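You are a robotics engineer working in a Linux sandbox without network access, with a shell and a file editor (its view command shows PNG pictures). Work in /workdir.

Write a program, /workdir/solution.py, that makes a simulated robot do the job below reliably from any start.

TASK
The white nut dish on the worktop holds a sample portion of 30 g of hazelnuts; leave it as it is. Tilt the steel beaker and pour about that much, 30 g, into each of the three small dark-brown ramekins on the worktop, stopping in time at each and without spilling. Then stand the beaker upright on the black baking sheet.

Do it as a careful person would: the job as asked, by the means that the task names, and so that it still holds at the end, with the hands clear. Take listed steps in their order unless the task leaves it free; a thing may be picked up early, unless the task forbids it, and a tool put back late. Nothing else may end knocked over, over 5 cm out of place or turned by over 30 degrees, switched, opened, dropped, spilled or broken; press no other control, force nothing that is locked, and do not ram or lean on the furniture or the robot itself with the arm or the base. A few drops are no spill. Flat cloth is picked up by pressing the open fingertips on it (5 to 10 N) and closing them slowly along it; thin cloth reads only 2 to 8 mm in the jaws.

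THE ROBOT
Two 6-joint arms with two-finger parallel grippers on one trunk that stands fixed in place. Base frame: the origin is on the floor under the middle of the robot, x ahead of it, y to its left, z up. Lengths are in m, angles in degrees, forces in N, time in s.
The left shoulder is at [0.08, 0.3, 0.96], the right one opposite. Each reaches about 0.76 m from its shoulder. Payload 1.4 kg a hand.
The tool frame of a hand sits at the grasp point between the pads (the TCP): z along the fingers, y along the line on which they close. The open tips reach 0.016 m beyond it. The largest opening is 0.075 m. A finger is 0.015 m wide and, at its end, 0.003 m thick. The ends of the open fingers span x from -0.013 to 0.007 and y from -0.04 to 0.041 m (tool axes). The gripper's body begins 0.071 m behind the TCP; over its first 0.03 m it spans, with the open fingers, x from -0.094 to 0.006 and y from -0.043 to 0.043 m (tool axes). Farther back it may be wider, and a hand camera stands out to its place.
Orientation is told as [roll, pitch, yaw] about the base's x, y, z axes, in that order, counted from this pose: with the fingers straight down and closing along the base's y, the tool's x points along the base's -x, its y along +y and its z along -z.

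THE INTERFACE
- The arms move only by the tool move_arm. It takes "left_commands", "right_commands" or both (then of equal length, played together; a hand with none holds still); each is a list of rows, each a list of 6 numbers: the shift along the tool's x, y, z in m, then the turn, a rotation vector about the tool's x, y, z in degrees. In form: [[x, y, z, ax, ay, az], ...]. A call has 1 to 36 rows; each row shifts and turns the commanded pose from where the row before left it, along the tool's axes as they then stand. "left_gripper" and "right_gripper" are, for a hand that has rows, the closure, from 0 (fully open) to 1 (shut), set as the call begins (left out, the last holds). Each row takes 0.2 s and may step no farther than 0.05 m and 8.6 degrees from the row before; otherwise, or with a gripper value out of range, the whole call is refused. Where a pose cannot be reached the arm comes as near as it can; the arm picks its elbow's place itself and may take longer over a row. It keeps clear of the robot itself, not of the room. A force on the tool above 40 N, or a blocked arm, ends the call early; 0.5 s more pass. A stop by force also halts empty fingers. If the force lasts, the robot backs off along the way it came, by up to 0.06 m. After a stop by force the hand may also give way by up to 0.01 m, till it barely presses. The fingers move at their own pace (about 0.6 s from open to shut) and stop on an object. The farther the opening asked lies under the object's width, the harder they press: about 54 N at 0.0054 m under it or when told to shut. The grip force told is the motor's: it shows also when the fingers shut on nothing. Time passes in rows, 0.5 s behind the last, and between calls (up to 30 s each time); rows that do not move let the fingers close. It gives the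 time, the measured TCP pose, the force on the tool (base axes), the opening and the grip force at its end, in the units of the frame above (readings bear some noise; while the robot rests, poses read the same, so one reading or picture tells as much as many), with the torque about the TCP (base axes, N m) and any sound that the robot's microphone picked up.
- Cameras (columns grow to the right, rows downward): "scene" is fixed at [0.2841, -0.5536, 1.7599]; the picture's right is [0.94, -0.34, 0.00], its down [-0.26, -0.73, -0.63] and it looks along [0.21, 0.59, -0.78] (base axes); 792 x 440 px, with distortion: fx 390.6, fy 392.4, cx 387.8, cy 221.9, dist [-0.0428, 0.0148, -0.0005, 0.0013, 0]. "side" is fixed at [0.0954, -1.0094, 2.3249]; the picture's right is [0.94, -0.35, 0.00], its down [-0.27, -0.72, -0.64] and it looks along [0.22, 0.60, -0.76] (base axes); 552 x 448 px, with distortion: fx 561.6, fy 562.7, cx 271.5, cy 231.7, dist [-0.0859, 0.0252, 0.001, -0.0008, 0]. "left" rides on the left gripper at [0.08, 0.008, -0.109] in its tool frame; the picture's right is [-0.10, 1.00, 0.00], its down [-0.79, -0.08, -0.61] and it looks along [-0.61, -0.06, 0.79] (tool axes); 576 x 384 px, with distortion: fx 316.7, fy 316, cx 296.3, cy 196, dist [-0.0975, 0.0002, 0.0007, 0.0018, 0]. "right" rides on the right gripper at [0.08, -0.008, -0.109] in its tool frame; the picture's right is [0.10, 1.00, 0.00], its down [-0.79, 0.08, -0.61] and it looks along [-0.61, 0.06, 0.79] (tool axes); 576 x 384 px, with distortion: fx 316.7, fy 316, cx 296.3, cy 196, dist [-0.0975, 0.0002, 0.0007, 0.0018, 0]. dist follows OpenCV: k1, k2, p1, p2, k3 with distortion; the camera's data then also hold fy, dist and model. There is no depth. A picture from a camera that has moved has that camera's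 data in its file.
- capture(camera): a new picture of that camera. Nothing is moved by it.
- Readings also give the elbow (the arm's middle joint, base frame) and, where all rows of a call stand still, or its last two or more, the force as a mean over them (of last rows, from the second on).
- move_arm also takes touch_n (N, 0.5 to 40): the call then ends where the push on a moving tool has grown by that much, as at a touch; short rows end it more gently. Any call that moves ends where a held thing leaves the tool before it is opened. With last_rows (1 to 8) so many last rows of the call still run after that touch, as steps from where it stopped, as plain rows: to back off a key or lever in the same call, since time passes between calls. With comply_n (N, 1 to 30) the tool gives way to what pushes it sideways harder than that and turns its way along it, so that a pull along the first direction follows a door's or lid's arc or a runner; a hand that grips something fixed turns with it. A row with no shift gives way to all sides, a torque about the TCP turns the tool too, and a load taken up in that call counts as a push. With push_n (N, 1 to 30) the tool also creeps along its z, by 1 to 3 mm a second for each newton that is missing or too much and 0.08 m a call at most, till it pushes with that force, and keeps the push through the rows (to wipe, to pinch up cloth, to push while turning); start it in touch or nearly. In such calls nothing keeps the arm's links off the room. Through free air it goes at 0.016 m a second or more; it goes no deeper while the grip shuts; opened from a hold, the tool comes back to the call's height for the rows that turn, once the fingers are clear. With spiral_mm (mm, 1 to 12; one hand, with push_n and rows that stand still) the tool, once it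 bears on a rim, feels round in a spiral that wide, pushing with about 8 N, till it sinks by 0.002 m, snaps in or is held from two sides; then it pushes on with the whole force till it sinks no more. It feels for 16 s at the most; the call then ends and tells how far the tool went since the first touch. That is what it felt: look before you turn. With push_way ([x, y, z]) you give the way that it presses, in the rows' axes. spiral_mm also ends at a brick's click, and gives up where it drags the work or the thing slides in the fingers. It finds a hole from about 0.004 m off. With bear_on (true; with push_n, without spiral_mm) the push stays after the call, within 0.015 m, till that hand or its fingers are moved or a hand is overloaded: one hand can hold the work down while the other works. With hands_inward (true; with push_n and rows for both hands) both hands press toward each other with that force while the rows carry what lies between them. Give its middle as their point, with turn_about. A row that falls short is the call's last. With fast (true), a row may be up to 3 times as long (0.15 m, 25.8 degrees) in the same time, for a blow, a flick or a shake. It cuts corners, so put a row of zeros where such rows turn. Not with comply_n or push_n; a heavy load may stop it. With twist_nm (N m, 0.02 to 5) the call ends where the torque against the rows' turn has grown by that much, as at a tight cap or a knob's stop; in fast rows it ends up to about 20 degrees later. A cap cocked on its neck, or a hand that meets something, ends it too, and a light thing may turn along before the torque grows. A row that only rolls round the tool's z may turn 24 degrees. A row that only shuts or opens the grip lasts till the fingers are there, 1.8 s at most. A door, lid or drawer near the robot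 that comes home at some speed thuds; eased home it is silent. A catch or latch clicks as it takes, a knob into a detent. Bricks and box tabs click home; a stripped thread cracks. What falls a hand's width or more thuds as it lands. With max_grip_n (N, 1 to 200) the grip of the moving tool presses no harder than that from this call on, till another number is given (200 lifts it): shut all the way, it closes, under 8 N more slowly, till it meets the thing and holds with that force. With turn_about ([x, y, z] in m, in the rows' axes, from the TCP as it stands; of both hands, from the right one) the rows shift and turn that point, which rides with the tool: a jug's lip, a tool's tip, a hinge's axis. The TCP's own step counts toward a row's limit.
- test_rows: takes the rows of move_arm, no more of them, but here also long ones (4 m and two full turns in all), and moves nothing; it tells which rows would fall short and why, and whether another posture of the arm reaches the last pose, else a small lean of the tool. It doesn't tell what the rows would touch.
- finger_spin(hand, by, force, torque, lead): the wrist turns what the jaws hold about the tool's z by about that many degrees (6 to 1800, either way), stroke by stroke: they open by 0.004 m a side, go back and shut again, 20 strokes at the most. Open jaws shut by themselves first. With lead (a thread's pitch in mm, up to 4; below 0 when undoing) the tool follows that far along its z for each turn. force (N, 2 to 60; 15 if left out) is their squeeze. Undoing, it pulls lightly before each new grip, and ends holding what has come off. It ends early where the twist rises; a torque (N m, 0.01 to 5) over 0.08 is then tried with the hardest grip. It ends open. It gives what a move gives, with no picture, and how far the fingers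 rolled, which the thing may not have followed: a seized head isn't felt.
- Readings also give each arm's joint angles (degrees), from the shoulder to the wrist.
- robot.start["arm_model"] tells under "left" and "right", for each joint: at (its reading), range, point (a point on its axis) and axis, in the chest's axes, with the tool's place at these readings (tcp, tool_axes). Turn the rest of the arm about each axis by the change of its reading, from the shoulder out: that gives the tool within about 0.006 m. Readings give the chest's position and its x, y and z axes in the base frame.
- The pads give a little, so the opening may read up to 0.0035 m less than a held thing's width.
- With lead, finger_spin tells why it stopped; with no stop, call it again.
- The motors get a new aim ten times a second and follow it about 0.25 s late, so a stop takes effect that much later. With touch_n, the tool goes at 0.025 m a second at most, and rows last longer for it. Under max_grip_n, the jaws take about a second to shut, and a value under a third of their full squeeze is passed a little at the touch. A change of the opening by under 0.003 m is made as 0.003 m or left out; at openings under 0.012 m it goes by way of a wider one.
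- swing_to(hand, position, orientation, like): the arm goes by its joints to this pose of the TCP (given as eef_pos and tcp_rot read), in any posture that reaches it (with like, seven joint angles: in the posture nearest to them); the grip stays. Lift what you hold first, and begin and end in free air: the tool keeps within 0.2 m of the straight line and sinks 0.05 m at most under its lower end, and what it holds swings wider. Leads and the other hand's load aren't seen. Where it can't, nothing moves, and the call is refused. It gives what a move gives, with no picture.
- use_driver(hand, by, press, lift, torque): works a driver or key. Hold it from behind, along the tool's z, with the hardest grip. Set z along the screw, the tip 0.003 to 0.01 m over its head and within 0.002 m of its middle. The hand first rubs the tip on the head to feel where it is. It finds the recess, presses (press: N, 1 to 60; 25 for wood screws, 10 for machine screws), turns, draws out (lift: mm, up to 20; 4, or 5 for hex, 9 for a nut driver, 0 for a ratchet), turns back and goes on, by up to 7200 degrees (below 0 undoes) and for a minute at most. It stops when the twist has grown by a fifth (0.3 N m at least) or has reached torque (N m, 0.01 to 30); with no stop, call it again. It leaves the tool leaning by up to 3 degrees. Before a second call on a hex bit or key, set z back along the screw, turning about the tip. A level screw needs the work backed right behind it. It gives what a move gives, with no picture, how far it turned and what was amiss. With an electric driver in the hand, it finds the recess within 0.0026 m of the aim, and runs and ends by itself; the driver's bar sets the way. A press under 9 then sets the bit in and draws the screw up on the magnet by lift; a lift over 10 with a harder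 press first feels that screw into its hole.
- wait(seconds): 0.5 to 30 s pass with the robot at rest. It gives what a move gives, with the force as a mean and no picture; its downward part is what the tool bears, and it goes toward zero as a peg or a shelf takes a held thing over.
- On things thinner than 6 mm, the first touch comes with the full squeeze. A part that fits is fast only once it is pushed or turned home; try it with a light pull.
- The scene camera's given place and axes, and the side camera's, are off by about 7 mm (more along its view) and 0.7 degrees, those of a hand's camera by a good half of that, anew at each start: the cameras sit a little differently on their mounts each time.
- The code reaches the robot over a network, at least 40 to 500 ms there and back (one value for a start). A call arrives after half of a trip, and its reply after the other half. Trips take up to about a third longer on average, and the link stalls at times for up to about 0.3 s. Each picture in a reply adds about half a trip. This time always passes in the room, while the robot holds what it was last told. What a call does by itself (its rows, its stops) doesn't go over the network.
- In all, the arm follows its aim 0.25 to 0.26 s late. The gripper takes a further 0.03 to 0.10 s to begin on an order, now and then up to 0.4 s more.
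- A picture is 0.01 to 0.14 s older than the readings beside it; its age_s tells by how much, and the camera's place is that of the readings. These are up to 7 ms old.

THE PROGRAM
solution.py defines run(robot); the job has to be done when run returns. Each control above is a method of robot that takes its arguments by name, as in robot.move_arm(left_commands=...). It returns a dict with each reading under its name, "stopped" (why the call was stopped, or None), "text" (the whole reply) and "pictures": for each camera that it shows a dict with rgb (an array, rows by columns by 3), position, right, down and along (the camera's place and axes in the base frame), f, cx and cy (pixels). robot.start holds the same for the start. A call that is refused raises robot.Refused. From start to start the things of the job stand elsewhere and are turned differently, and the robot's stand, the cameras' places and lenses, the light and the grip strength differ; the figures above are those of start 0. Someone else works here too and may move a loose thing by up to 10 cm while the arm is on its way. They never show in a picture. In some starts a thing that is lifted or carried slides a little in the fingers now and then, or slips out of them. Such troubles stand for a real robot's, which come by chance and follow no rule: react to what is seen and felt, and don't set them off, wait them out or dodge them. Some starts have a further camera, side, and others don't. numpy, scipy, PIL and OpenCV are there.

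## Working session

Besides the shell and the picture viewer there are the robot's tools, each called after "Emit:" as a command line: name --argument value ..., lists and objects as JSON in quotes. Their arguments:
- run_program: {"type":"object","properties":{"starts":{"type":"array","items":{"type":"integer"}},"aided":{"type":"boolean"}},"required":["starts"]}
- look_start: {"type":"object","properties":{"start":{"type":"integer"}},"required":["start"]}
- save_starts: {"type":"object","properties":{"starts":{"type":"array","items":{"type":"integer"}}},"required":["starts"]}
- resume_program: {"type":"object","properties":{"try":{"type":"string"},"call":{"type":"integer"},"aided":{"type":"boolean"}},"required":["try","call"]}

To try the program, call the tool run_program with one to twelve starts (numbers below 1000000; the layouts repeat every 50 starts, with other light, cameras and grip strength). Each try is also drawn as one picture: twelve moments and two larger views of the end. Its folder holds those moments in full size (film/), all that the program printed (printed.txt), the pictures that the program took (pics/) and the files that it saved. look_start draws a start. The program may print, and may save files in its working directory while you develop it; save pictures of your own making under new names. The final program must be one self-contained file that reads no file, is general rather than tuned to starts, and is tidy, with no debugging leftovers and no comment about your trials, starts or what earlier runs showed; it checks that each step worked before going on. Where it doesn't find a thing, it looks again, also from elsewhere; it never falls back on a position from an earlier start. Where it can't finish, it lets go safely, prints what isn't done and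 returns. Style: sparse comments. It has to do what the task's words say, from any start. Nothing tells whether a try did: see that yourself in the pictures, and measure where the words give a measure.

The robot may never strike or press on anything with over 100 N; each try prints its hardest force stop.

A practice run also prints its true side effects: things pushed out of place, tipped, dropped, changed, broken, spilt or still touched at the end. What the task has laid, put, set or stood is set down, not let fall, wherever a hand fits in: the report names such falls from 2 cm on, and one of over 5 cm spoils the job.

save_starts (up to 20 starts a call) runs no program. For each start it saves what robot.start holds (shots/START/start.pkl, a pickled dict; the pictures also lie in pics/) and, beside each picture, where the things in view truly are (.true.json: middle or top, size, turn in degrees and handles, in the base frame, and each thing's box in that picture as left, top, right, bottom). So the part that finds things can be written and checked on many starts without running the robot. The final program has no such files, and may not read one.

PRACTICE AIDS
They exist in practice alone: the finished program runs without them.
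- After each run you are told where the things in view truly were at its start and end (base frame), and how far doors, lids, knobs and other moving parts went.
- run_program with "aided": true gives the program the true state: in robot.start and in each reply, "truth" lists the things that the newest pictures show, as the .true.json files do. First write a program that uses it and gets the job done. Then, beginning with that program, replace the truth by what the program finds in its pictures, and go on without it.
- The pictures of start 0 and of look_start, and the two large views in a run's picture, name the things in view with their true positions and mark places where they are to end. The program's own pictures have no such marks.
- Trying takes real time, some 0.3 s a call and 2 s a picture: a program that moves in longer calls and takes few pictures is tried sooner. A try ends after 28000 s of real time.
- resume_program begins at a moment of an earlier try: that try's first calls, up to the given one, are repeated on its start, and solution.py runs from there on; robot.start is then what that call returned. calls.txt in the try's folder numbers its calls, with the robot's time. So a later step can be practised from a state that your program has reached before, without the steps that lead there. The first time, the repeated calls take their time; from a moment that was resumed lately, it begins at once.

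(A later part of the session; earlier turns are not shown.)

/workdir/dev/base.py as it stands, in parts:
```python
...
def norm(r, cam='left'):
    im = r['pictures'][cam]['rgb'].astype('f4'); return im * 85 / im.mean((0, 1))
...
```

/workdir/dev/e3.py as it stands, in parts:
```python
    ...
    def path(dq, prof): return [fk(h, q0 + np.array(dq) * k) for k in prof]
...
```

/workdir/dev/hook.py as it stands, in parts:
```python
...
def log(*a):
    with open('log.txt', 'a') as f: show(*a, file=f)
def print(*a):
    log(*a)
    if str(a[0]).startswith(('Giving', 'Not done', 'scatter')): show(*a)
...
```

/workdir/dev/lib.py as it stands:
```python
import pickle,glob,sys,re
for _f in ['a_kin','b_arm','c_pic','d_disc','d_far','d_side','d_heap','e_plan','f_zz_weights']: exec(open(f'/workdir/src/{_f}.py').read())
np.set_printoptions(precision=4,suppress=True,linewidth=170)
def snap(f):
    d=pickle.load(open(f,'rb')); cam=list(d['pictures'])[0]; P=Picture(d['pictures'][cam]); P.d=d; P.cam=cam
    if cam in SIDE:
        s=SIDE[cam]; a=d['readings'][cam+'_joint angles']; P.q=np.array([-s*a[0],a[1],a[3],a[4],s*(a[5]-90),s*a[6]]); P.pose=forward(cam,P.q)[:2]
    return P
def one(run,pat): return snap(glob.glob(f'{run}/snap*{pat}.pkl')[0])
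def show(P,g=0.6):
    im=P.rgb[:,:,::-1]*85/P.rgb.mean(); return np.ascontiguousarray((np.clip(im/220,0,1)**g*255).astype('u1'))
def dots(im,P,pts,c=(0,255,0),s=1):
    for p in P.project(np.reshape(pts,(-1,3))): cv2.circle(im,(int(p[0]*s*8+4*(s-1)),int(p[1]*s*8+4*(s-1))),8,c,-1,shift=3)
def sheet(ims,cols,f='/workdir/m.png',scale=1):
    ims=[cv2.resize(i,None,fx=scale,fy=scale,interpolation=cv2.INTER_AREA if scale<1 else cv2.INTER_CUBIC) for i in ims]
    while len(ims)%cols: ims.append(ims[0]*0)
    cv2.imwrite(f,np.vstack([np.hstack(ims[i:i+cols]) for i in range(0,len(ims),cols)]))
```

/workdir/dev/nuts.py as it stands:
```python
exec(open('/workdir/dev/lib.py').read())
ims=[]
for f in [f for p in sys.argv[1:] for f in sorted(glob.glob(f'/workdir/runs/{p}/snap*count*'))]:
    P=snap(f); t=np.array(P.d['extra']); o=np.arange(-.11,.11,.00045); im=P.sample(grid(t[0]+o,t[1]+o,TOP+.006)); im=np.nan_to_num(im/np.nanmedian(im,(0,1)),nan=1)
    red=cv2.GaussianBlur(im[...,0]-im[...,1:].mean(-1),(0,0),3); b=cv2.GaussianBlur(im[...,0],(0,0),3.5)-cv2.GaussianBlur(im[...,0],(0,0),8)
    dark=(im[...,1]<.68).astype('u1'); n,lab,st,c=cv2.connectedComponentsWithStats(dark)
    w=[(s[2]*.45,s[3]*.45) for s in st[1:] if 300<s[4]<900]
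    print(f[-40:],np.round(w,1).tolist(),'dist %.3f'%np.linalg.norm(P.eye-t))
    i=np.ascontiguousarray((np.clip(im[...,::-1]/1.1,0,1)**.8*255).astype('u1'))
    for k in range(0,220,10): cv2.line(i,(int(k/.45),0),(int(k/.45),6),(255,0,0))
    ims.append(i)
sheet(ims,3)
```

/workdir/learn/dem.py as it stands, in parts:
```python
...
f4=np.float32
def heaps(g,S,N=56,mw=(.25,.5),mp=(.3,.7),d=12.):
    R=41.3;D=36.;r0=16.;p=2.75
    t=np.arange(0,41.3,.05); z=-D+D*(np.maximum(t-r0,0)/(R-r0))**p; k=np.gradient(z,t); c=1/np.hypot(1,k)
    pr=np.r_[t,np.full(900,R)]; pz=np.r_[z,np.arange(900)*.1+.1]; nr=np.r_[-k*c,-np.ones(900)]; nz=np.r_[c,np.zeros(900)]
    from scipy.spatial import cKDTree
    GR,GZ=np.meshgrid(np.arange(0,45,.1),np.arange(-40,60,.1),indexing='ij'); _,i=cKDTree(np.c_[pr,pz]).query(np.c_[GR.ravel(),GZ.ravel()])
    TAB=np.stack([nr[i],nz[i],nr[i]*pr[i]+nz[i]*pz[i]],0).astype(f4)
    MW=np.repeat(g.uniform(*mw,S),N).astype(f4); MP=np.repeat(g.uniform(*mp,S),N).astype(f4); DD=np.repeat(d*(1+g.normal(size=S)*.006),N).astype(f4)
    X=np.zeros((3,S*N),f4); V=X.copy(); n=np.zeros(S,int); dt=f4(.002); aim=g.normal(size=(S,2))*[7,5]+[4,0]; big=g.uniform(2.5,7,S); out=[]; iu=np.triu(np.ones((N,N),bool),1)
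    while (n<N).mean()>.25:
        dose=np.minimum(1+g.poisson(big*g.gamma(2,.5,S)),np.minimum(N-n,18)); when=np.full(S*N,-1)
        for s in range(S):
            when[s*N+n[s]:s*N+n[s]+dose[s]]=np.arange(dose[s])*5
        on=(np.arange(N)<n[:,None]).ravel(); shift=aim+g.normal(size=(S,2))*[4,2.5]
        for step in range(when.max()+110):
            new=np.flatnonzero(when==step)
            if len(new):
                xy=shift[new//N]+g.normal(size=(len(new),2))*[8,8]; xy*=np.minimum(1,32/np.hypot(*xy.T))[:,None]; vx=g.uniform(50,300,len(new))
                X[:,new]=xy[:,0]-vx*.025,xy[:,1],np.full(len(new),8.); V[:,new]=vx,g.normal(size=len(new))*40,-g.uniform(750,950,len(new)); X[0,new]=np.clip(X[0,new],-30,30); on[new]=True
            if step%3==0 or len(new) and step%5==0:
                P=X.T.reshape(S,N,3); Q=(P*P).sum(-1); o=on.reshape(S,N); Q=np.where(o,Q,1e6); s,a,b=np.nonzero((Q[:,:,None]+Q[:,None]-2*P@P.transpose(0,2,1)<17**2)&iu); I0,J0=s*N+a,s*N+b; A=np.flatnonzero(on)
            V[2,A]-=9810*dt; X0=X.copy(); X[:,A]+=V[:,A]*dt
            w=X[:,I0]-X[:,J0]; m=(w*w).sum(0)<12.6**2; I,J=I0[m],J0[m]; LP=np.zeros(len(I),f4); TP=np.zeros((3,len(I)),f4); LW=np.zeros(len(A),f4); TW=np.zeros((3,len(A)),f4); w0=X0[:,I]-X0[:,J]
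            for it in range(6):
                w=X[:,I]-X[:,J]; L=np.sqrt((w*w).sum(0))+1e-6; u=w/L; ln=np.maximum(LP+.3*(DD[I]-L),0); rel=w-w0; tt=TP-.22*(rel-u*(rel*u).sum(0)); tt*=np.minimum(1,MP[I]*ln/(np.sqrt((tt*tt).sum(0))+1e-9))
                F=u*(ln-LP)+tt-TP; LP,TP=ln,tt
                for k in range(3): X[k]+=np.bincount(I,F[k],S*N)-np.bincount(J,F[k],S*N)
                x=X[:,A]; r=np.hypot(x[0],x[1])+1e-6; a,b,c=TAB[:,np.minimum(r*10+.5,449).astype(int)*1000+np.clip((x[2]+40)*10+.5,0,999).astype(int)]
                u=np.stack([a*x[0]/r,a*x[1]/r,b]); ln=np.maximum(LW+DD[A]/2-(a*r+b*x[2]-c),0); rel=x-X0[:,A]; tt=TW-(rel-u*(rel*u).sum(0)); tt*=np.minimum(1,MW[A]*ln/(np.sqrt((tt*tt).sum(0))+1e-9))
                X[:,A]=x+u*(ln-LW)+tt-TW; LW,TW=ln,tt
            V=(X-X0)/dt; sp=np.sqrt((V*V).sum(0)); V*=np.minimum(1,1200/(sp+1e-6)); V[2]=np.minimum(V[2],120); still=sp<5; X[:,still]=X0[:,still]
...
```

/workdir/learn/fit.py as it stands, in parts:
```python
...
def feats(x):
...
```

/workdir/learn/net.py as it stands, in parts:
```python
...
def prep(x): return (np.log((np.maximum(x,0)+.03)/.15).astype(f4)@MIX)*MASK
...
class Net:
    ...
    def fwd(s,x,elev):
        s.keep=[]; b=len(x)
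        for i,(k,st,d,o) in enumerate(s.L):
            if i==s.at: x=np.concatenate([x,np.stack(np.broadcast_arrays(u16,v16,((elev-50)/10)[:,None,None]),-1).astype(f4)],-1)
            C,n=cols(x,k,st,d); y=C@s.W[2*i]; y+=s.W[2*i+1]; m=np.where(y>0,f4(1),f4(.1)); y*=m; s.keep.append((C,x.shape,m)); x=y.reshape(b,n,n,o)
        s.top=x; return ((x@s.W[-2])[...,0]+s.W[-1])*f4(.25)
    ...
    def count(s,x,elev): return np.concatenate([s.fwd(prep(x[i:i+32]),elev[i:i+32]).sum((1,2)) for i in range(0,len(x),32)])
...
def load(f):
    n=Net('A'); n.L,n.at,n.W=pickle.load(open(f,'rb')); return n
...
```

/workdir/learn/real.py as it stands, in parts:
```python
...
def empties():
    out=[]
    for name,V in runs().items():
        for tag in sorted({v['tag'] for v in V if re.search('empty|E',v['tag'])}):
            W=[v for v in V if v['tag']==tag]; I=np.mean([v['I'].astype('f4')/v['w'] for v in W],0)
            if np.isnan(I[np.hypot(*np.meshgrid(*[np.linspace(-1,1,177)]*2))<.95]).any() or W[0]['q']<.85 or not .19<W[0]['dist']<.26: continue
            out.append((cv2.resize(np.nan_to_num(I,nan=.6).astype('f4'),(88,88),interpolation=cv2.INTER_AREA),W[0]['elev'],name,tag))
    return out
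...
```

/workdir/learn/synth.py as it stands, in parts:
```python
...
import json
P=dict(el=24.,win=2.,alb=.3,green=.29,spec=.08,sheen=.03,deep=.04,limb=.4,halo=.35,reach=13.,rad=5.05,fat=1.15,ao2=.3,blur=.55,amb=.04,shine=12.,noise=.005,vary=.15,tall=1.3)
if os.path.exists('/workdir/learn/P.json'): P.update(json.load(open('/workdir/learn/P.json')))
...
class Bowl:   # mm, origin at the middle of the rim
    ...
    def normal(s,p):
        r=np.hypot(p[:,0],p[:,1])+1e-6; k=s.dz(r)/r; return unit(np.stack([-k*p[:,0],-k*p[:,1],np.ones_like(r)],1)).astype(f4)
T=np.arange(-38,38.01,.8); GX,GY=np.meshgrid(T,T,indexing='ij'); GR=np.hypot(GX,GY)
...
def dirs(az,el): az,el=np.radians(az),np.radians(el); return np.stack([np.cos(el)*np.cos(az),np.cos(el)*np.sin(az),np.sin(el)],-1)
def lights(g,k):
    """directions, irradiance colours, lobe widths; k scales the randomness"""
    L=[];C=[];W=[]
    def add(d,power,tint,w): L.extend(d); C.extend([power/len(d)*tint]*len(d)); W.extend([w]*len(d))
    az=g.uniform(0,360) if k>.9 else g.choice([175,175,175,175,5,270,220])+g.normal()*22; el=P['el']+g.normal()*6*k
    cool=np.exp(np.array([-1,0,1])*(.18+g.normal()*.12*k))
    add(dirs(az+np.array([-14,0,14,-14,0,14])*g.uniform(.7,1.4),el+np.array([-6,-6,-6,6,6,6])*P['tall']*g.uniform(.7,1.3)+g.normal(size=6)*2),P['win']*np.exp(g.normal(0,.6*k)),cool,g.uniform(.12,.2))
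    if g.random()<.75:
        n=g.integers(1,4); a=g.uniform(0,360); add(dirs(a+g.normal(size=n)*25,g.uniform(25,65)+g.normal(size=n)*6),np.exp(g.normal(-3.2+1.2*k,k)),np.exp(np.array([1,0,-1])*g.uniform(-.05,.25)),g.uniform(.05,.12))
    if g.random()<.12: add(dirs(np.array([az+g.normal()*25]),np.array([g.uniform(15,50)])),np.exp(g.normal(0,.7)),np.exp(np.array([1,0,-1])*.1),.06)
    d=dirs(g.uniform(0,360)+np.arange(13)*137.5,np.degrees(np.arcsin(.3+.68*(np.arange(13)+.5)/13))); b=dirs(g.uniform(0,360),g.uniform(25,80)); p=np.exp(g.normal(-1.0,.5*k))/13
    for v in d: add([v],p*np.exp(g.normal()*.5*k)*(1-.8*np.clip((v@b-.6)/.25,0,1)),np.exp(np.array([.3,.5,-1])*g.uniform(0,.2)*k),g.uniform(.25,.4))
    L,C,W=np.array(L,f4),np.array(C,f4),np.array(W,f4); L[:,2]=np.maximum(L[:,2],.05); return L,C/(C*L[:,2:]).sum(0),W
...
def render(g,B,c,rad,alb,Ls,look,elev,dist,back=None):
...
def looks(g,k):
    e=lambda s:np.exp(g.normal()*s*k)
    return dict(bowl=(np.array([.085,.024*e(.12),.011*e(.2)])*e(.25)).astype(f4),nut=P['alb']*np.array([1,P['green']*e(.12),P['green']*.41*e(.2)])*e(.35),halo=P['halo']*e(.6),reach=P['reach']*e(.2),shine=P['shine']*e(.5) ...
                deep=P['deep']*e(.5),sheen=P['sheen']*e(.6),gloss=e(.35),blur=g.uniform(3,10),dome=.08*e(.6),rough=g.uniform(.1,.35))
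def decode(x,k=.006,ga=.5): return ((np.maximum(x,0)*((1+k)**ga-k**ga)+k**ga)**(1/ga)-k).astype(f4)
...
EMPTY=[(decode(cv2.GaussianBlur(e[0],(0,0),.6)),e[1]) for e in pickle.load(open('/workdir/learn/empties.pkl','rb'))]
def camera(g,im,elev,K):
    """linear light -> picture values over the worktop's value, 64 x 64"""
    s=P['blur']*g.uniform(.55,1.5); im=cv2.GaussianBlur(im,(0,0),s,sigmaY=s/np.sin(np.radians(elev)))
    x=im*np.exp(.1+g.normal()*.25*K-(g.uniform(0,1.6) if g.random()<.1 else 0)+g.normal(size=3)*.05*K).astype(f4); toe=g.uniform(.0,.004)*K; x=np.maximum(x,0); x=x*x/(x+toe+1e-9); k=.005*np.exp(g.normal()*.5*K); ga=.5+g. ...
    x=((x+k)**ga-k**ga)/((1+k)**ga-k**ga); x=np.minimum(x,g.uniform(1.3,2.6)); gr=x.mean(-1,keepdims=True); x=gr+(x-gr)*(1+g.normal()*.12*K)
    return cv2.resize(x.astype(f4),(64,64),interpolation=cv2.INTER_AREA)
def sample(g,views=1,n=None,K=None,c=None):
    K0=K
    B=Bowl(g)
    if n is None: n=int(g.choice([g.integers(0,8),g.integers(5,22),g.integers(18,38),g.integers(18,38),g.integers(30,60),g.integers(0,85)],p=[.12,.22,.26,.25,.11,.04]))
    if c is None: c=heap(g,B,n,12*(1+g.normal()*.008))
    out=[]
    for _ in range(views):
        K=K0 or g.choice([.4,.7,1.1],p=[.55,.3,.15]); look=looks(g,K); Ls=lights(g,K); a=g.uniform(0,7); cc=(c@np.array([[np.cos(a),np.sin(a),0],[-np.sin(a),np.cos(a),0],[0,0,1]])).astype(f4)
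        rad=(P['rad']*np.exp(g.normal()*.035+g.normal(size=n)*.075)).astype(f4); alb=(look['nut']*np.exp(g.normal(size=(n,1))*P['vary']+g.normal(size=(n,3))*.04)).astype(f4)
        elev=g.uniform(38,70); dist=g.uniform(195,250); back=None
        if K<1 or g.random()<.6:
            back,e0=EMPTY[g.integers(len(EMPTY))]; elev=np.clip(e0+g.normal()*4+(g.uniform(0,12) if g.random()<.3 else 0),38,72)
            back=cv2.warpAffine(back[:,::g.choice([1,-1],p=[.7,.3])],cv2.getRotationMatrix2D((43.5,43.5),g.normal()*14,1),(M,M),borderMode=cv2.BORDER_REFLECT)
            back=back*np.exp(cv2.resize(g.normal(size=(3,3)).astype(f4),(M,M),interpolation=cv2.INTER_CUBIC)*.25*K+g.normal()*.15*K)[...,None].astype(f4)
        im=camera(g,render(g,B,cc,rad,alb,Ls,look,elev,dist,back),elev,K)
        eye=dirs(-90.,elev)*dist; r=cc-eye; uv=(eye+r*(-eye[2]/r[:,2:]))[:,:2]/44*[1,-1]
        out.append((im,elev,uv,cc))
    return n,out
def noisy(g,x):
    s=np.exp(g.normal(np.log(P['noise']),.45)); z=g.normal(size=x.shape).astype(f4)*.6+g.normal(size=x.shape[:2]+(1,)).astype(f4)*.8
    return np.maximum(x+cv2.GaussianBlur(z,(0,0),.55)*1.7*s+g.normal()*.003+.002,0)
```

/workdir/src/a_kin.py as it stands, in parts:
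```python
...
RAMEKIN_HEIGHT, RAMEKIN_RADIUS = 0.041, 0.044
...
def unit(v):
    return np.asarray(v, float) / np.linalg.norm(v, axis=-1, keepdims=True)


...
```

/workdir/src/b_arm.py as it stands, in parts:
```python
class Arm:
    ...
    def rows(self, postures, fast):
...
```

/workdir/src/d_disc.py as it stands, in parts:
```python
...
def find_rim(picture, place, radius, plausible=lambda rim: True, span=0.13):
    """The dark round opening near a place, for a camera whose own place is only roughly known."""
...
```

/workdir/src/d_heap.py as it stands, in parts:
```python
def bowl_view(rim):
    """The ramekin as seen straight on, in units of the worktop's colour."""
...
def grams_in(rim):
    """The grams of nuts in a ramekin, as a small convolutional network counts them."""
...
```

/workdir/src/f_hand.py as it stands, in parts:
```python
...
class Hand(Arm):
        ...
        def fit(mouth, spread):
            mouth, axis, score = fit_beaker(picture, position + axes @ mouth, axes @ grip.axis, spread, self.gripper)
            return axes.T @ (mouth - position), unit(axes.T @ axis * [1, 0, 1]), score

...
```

View /workdir/m.png

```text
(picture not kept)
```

```bash
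cd /workdir; cat > /tmp/d.py <<'E'
import sys,time; sys.path.insert(0,'/workdir/learn')
from dem import *; import synth as Sy; from net import load
net=load('/workdir/learn/b.pkl'); g=np.random.default_rng(0)
def stats(name,H):
    H=[h for h in H if 26<=len(h)<=38][:60]; o=[Sy.sample(g,1,len(h),.4,h)[1][0] for h in H]; e=net.count(np.array([Sy.noisy(g,a[0]) for a in o]),np.array([a[1] for a in o],'f4'))/[len(h) for h in H]
    print(name,len(H),'n %.1f meanz %.2f top %.1f off %.1f | net ratio %.3f sd %.3f'%(np.mean([len(h) for h in H]),np.mean([h[:,2].mean() for h in H]),np.mean([h[:,2].max() for h in H]),np.mean([np.hypot(*h.mean(0)[:2]) for h in H]),e.mean(),e.std()),flush=True)
for d in (10,10.5,11):
  for mw,mp in ((.35,.45),(.6,.8)):
    t=time.time(); H=heaps(g,36,40,(mw,mw),(mp,mp),d); stats('%s %s %s %.0fs'%(d,mw,mp,time.time()-t),H)
E
python /tmp/d.py; python dev/nuts.py 034_start14 034_start84
```

```text
10 0.35 0.45 7s 60 n 31.6 meanz -25.71 top -11.9 off 5.9 | net ratio 0.737 sd 0.074
10 0.6 0.8 6s 60 n 31.3 meanz -23.92 top -6.8 off 8.4 | net ratio 0.740 sd 0.082
10.5 0.35 0.45 6s 60 n 31.0 meanz -24.88 top -10.4 off 6.6 | net ratio 0.814 sd 0.078
10.5 0.6 0.8 6s 60 n 31.7 meanz -23.00 top -6.4 off 7.7 | net ratio 0.813 sd 0.086
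11 0.35 0.45 5s 60 n 31.3 meanz -24.00 top -8.5 off 6.2 | net ratio 0.878 sd 0.070
11 0.6 0.8 5s 60 n 30.9 meanz -22.36 top -3.4 off 6.6 | net ratio 0.904 sd 0.079
uns/034_start14/snap_079_left_count1.pkl [[16.7, 12.6], [15.3, 14.0], [15.3, 14.0], [14.4, 15.3]] dist 0.315
uns/034_start14/snap_081_left_count2.pkl [[14.0, 13.0], [14.0, 13.5], [13.0, 12.6], [8.1, 14.4], [11.2, 14.4], [13.0, 15.3], [11.2, 17.1]] dist 0.318
uns/034_start84/snap_066_left_count1.pkl [[14.8, 9.5], [17.6, 12.6], [17.6, 12.6], [11.2, 14.0], [10.8, 16.2]] dist 0.320
uns/034_start84/snap_068_left_count2.pkl [[14.4, 15.3], [12.2, 11.2]] dist 0.322
```

View /workdir/m.png

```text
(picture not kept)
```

```bash
cd /workdir; for r in 018 019 020 021 022 023 024 025 027 028 029 030 031 032 033 034; do echo -n "$r:$(ls runs/${r}_*/snap_*_[012]_t* 2>/dev/null | wc -l)/$(ls runs/${r}_*/snap_*_[012]_first* 2>/dev/null | wc -l) "; done; echo
cat > learn/cache.py <<'E'
"""cache.py part parts pattern... : counter views of runs -> runs/*/bowls.pkl"""
import os; os.environ['OPENBLAS_NUM_THREADS']='1'
exec(open('/workdir/dev/lib.py').read()); cv2.setNumThreads(1)
part,parts=int(sys.argv[1]),int(sys.argv[2])
dirs=[(d,p.endswith('!')) for p in sys.argv[3:] for d in sorted(glob.glob('/workdir/runs/%s*'%p.rstrip('!')))]
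for d,firsts in dirs[part::parts]:
    out=[]
    for f in sorted(glob.glob(d+'/snap_*.pkl')):
        m=re.search(r'snap_(\d+)_(left|right)_([012])_(first|t[\d.]*)\.pkl',f)
        if not m or firsts and (m[4]!='first' or any(v['k']==int(m[3]) for v in out)): continue
        P=snap(f); e=np.array(P.d['extra']); r=find_rim(P,e,RAMEKIN_RADIUS,span=.06)
        if r is None or r.quality<.7: continue
        I=bowl_view(r); out.append(dict(n=int(m[1]),hand=m[2],k=int(m[3]),tag=m[4],call=P.d['call'],q=r.quality,off=np.linalg.norm(r.place-e),nan=np.isnan(I[20:-20,20:-20]).any(),shape=r.shape.copy(),
            x=cv2.resize(np.nan_to_num(I,nan=.1).astype('f4'),(64,64),interpolation=cv2.INTER_AREA).astype('f2'),big=cv2.resize(np.nan_to_num(I,nan=.6).astype('f4'),(88,88),interpolation=cv2.INTER_AREA).astype('f2') if m[4]=='first' else None,
            elev=np.degrees(np.arcsin(unit(P.eye-r.place)[2])),dist=np.linalg.norm(P.eye-r.place),old=grams_in(r)))
    pickle.dump(out,open(d+'/bowls.pkl','wb'))
E
time (python learn/cache.py 0 2 034 033 029! 030! 031! 032! 02[0-5]! 02[78]! & python learn/cache.py 1 2 034 033 029! 030! 031! 032! 02[0-5]! 02[78]! ; wait)
```

```text
018:0/0 019:106/12 020:964/71 021:250/22 022:0/0 023:0/0 024:0/0 025:0/0 027:0/0 028:0/0 029:266/24 030:327/37 031:179/20 032:16/1 033:730/50 034:627/69 
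real	1m37.384s
user	2m40.599s
sys	0m12.509s
```

```bash
cd /workdir; cat > /tmp/v.py <<'E'
import sys,glob; sys.path.insert(0,'/workdir/learn')
from net import *
net=load('/workdir/learn/b.pkl'); allv=[]; E=[]
for f in sorted(glob.glob('/workdir/runs/0*/bowls.pkl')):
    V=pickle.load(open(f,'rb')); name=f.split('/')[-2]
    for v in V: v['run']=name
    allv+=V
    E+=[v for v in V if v['tag']=='first' and v['old']<1.5 and not v['nan'] and v['q']>.8 and not any(w['k']==v['k'] and w['n']<v['n'] and w['tag']!='first' for w in V)]
print(len(allv),len(E),len({e['run'][9:] for e in E}))
print('elev',np.percentile([v['elev'] for v in allv],[0,5,25,50,75,95,100]).round(1),'dist',np.percentile([v['dist'] for v in allv],[0,5,50,95,100]).round(3))
S=np.array([v['shape'] for v in allv]); print('ellipticity mm',np.percentile(1000*np.hypot(S[:,3],S[:,4]),[5,50,95]))
for hand in ('right','left'):
  for lo,hi in ((4,12),(12,22),(22,36)):
    W=[v for v in allv if v['hand']==hand and lo<v['old']<hi and v['run']>'033']
    d=np.maximum(np.concatenate([net.fwd(prep(np.array([v['x'] for v in W[i:i+32]],f4)),np.array([v['elev'] for v in W[i:i+32]],f4)) for i in range(0,len(W),32)]),0)
    cu,cv=(d*u16).sum((1,2))/d.sum((1,2))*44/.86,(d*v16).sum((1,2))/d.sum((1,2))*44/.86
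    print(hand,lo,hi,len(W),'right %.1f±%.1f down %.1f±%.1f'%(cu.mean(),cu.std(),cv.mean(),cv.std()))
pickle.dump([(e['big'].astype('f4'),e['elev'],e['run'],e['hand']) for e in E],open('/workdir/learn/empties2.pkl','wb'))
ims=[]
for hand in ('right','left'):
  for lo,hi in ((-1,1.5),(4,12),(12,22),(22,36)):
    m=np.mean([np.log(v['x'].astype('f4')+.03) for v in allv if v['hand']==hand and lo<v['old']<hi and v['run']>'033'],0); m=np.exp(m)-.03
    ims.append(cv2.resize(np.ascontiguousarray((np.clip(m[...,::-1]/.4,0,1)**.6*255).astype('u1')),(200,200),interpolation=cv2.INTER_CUBIC))
cv2.imwrite('/workdir/m.png',np.vstack([np.hstack(ims[:4]),np.hstack(ims[4:])]))
E
python /tmp/v.py; cat learn/fit.py
```

```text
1577 162 38
elev [34.8 39.9 43.9 45.6 46.5 49.5 57.7] dist [0.194 0.223 0.239 0.25  0.262]
ellipticity mm [0.38950923 1.09547493 2.38072901]
right 4 12 109 right -0.9±3.5 down 24.9±4.5
right 12 22 297 right -0.0±2.4 down 24.2±3.1
right 22 36 506 right 0.2±3.0 down 22.6±3.6
left 4 12 36 right 1.0±2.7 down 27.0±2.8
left 12 22 59 right 0.9±3.1 down 24.8±2.7
left 22 36 137 right 0.3±2.9 down 23.7±2.7
import sys,re; sys.path.insert(0,'/workdir/learn')
import synth; from synth import *
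import real
u,v=np.meshgrid(*[np.linspace(-1,1,64)]*2); mask=np.hypot(u/.62,(v-.2)/.6)<1
def feats(x):
    G=lambda a,s:cv2.GaussianBlur(a,(0,0),s); m=x.mean(-1); g=np.log(G(m,.7)+.02); f=list(np.percentile(g[mask],[5,25,50,75,92,99]))
    r=np.sqrt(np.maximum(x[...,0],0)+.01)
    for a,b in ((.01,.7),(.7,1.3),(1.3,2.4),(2.4,4.5)):
        d=(G(r,a) if a>.1 else r)-G(r,b); d=d[mask]; f+=[np.log(d.std()),np.log(np.percentile(d,98)),np.log(-np.percentile(d,10))]
    d=(G(r,1.2)-G(r,3))[mask]; X=G(x,.8)[mask]
    for lo,hi in ((97,100),(88,97)):
        c=X[(d>=np.percentile(d,lo))&(d<=np.percentile(d,hi))].mean(0)+.005; f+=[np.log(c[0]),np.log(c[0]/c[1]),np.log(c[1]/c[2])]
    f+=[g[mask&(u<0)].mean()-g[mask&(u>0)].mean(),g[mask&(v<.2)].mean()-g[mask&(v>.2)].mean()]
    return f
fin,mid=[],[]
for name,V in real.runs('01[67]').items():
    if name=='017_start4': continue
    for k in '012':
        W=[w for w in V if w['tag'].startswith(k+'_t')]
        if len(W)>2:
            fin.append(feats(real.small(W[-1]))); L=[w for w in W[:-1]]
            if k!='0': mid+=[feats(real.small(w)) for w in L[len(L)//4:]]
fin,mid=np.array(fin),np.array(mid); Q=[15,50,85]
g=np.random.default_rng(0); NS=[int(g.integers(23,35)) for _ in range(36)]+[int(g.integers(6,27)) for _ in range(36)]; HS=[heap(g,Bowl(g),n) for n in NS]
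names=list(P); P0=dict(P); SC=dict(el=.15,rad=.04,fat=.06,green=.12,reach=.15,blur=.25,noise=.25,tall=.3)
def cost(z,seed=0,full=False):
    for k,t in zip(names,z): P[k]=P0[k]*np.exp(t*SC.get(k,.45))
    F=[]
    for i,(n,c) in enumerate(zip(NS,HS)):
        g=np.random.default_rng(i+100*seed); F.append(feats(noisy(g,sample(g,n=n,K=.3,c=c)[1][0][0])))
    F=np.array(F); r=np.r_[[(np.percentile(a,Q,0)-np.percentile(b,Q,0)).mean(0)/b.std(0) for a,b in ((F[:36],fin),(F[36:],mid))]].ravel()
    return r
if __name__=='__main__':
    from multiprocessing import Pool
    z=np.zeros(len(names))
    with Pool(2) as p:
        for it in range(6):
            R=p.starmap(cost,[(z,it)]+[(z+.6*e,it) for e in np.eye(len(z))]); r=R[0]; J=(np.array(R[1:])-r).T/.6
            print(it,np.sqrt(np.mean(r**2)).round(2),flush=True); z=z+np.clip(np.linalg.solve(J.T@J+.6*np.eye(len(z)),-J.T@r-.15*z),-1.2,1.2)
    r=cost(z,9); print(r.round(1),np.sqrt(np.mean(r**2))); print({k:round(v,3) for k,v in P.items()}); json.dump(P,open('P.json','w'))
```

View /workdir/m.png

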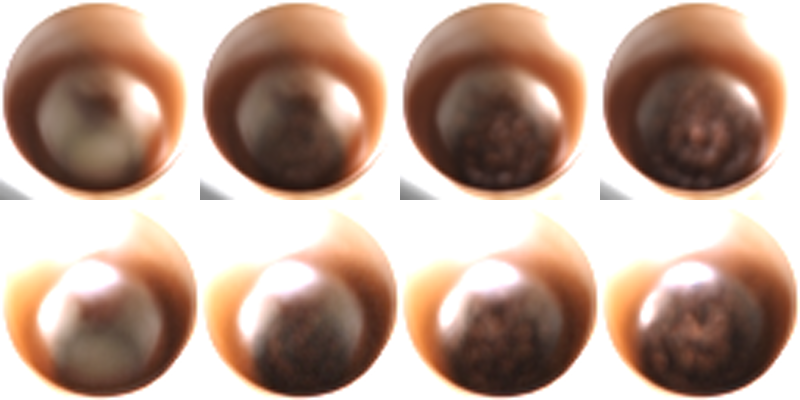

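```bash
cd /workdir/learn; cp synth.py synth_old.py; cp P.json P_old.json
python - <<'E'
s=open('dem.py').read()
s=s.replace("def heaps(g,S,N=56,mw=(.25,.5),mp=(.3,.7),d=12.)","def heaps(g,S,N=60,mw=(.3,.65),mp=(.4,.9),d=10.25)").replace("aim=g.normal(size=(S,2))*[7,5]+[4,0]","aim=g.normal(size=(S,2))*[6,5]+[-1,0]").replace("<17**2","<15**2").replace("<12.6**2","<(d+.6)**2").replace("g.normal(size=S)*.006","g.normal(size=S)*.008").replace("big=g.uniform(2.5,7,S)","big=g.uniform(1.5,5,S)").replace("when.max()+110","min(when.max(),60)+120").replace("np.arange(dose[s])*5","np.minimum(np.arange(dose[s])*6,np.linspace(0,60,dose[s]).astype(int))")
open('dem.py','w').write(s)
s=open('synth.py').read()
s=s.replace("def lights(g,k):","def lights(g,k,az0=175):").replace("az=g.uniform(0,360) if k>.9 else g.choice([175,175,175,175,5,270,220])+g.normal()*22","az=g.uniform(0,360) if k>.9 else az0+g.normal()*22")
a=s.index("EMPTY=["); b=s.index("def camera(")
s=s[:a]+"""EMPTY=[(decode(cv2.GaussianBlur(e[0],(0,0),.6)),e[1],175) for e in pickle.load(open('/workdir/learn/empties.pkl','rb')) if e[1]<52][::2]
for e in pickle.load(open('/workdir/learn/empties2.pkl','rb')): EMPTY+=[(decode(cv2.GaussianBlur(e[0],(0,0),.7)),e[1],175 if e[3]=='right' else 319)]*(1 if e[3]=='right' else 2)
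"""+s[b:]
a=s.index("def sample("); b=s.index("def noisy(")
s=s[:a]+"""def sample(g,c,K=None,hand=None):
    B=Bowl(g); n=len(c); K=K or g.choice([.4,.7,1.1],p=[.55,.35,.1]); look=looks(g,K); a=g.uniform(0,7); cc=(c@np.array([[np.cos(a),np.sin(a),0],[-np.sin(a),np.cos(a),0],[0,0,1]])).astype(f4)
    cc[:,2]+=g.normal()*.4
    rad=(P['rad']*np.exp(g.normal()*.025+g.normal(size=n)*.075)).astype(f4); alb=(look['nut']*np.exp(g.normal(size=(n,1))*P['vary']+g.normal(size=(n,3))*.04)).astype(f4)
    while True:
        back,e0,az=EMPTY[g.integers(len(EMPTY))]
        if hand in (None,az): break
    elev=np.clip(e0+g.normal()*2.5,34,56); dist=g.uniform(212,256); spin=g.normal()*10; Ls=lights(g,K,az+spin)
    if K>1 and g.random()<.4: back=None
    else:
        back=cv2.warpAffine(back,cv2.getRotationMatrix2D((43.5,43.5),spin,1),(M,M),borderMode=cv2.BORDER_REFLECT)
        back=back*np.exp(cv2.resize(g.normal(size=(3,3)).astype(f4),(M,M),interpolation=cv2.INTER_CUBIC)*.25*K+g.normal()*.15*K)[...,None].astype(f4)
    im=render(g,B,cc,rad,alb,Ls,look,elev,dist,back)
    A=np.eye(2)+g.normal(size=(2,2))*[[.01,.01],[.01,.018]]; t=g.normal(size=2)*[.5,.9]+[0,P['lift']-1]
    im=camera(g,cv2.warpAffine(im,np.c_[A,43.5-A@[43.5,43.5]+t],(M,M),flags=cv2.INTER_CUBIC,borderMode=cv2.BORDER_REFLECT),elev,K)
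    eye=dirs(-90.,elev)*dist; r=cc-eye; uv=((eye+r*(-eye[2]/r[:,2:]))[:,:2]*[1,-1]@A.T+t)/44
    return im,elev,uv
"""+s[b:]
s=s.replace("tall=1.3)","tall=1.3,lift=1.)")
open('synth.py','w').write(s)
E
time (python dem.py 1 1 & python dem.py 2 1; wait)
cat > fit2.py <<'E'
import sys,re,glob; sys.path.insert(0,'/workdir/learn')
import synth; from synth import *
src=open('/workdir/learn/fit.py').read(); exec(src[src.index('u,v=np.mesh'):src.index('fin,mid=[],[]')])
mask=np.hypot(u/.6,(v-.3)/.52)<1
V=[w for f in sorted(glob.glob('/workdir/runs/03[34]*/bowls.pkl')) for w in {x['call'] if 0 else (x['k'],x['tag']):x for x in pickle.load(open(f,'rb'))}.values()]
g=np.random.default_rng(0); H=pickle.load(open('heaps1.pkl','rb'))+pickle.load(open('heaps2.pkl','rb')); g.shuffle(H)
G=[(hand,az,lo,hi,n) for hand,az,n in (('right',175,28),('left',319,14)) for lo,hi in ((24,33),(8,22))]
REAL=[np.array([feats(w['x'].astype(f4)) for w in V if w['hand']==h and lo<w['old']<hi]) for h,az,lo,hi,n in G]; HS=[[h for h in H if lo<len(h)*.96<hi] for _,_,lo,hi,_ in G]; Q=[15,50,85]
names=[k for k in P if k!='lift']; P0=dict(P); SC=dict(el=.15,rad=.04,fat=.06,green=.12,reach=.15,blur=.25,noise=.25,tall=.3)
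def cost(z,seed=0):
    for k,t in zip(names,z): P[k]=P0[k]*np.exp(t*SC.get(k,.45))
    r=[]
    for (h,az,lo,hi,n),R,hs in zip(G,REAL,HS):
        F=[]
        for i in range(n):
            g=np.random.default_rng(i+100*seed+az*1000+lo); F.append(feats(noisy(g,sample(g,hs[g.integers(len(hs))],.3,az)[0])))
        r.append((np.percentile(F,Q,0)-np.percentile(R,Q,0)).mean(0)/R.std(0)*np.sqrt(n/28))
    return np.ravel(r)
if __name__=='__main__':
    from multiprocessing import Pool
    z=np.zeros(len(names)); print([len(r) for r in REAL])
    with Pool(2) as p:
        for it in range(4):
            R=p.starmap(cost,[(z,it)]+[(z+.6*e,it) for e in np.eye(len(z))]); r=R[0]; J=(np.array(R[1:])-r).T/.6
            print(it,np.sqrt(np.mean(r**2)).round(2),flush=True); z=z+np.clip(np.linalg.solve(J.T@J+1.0*np.eye(len(z)),-J.T@r-.25*z),-1.2,1.2)
    r=cost(z,9); np.set_printoptions(linewidth=200,suppress=True); print(r.round(1).reshape(4,-1),np.sqrt(np.mean(r**2))); print({k:round(float(v),3) for k,v in P.items()}); json.dump(P,open('P.json','w'))
E
time python fit2.py
cat > cmp2.py <<'E'
import sys,glob; sys.path.insert(0,'/workdir/learn')
from synth import *
def tile(x,t):
    i=cv2.resize(np.ascontiguousarray((np.clip(np.nan_to_num(x)[...,::-1]/.5,0,1)**.55*255).astype('u1')),(166,166),interpolation=cv2.INTER_CUBIC); cv2.putText(i,t,(2,14),0,.5,(255,0,0),2); return i
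g=np.random.default_rng(int(sys.argv[1])); H=pickle.load(open('/workdir/learn/heaps1.pkl','rb')); V=[w for f in sorted(glob.glob('/workdir/runs/03[34]*/bowls.pkl')) for w in pickle.load(open(f,'rb'))]; rows=[]
for hand,az,lo,hi in (('right',175,27,31),('left',319,27,31),('right',175,12,18)):
    W=[w for w in V if w['hand']==hand and lo<w['old']<hi]; hs=[h for h in H if lo<len(h)*.96<hi]
    rows.append(np.hstack([tile(W[i]['x'].astype(f4),'real') for i in g.choice(len(W),9)])); rows.append(np.hstack([tile(noisy(g,sample(g,hs[i],.4,az)[0]),'s%d'%len(hs[i])) for i in g.choice(len(hs),9)]))
cv2.imwrite('/workdir/m.png',np.vstack(rows))
E
python cmp2.py 0
```

```text
1719
1721
[207, 272, 50, 69]
0 0.93
1 0.73
2 0.79
3 0.62
[[ 0.6  0.7  0.4  1.   1.   0.5  0.6 -0.5  0.9  0.8  0.3  0.6  1.1  1.8  0.2  1.   1.1 -0.6  1.4 -0.2  0.9  1.2 -0.6 -0.1  0.8 -0.8]
 [ 0.1  1.1  0.8  0.3 -0.3 -0.6 -0.2 -0.5 -0.3 -0.1  0.1 -0.4 -0.1  0.5 -0.3 -0.3 -0.5 -0.1 -0.   0.   0.   0.1 -0.3 -0.7  0.2 -1.3]
 [-0.7 -0.2  0.   0.2 -0.5 -1.   0.6  0.3  0.6  0.7  1.1  0.8  0.4  0.6  0.2  0.1  0.1 -0.1 -0.3  0.3  0.4 -0.  -0.3 -0.  -1.3 -1.2]
 [ 0.1  0.3 -0.3 -1.1 -1.8 -2.5  0.7  0.4  0.4  0.9  0.9  0.8  0.6  0.7  0.5 -0.2 -0.5  0.2 -1.2  1.3  1.3 -1.1  0.9  1.2 -1.4 -1.5]] 0.774595651857919
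{'el': 23.962, 'win': 4.055, 'alb': 0.129, 'green': 0.231, 'spec': 0.155, 'sheen': 0.038, 'deep': 0.07, 'limb': 0.25, 'halo': 0.236, 'reach': 10.212, 'rad': 4.737, 'fat': 1.03, 'ao2': 0.238, 'blur': 0.447, 'amb': 0.061, 'shine': 10.486, 'noise': 0.006, 'vary': 0.161, 'tall': 0.912, 'lift': 1.0}
real	0m36.353s
user	1m9.908s
sys	0m0.215s

real	2m36.347s
user	4m9.625s
sys	0m28.447s
```

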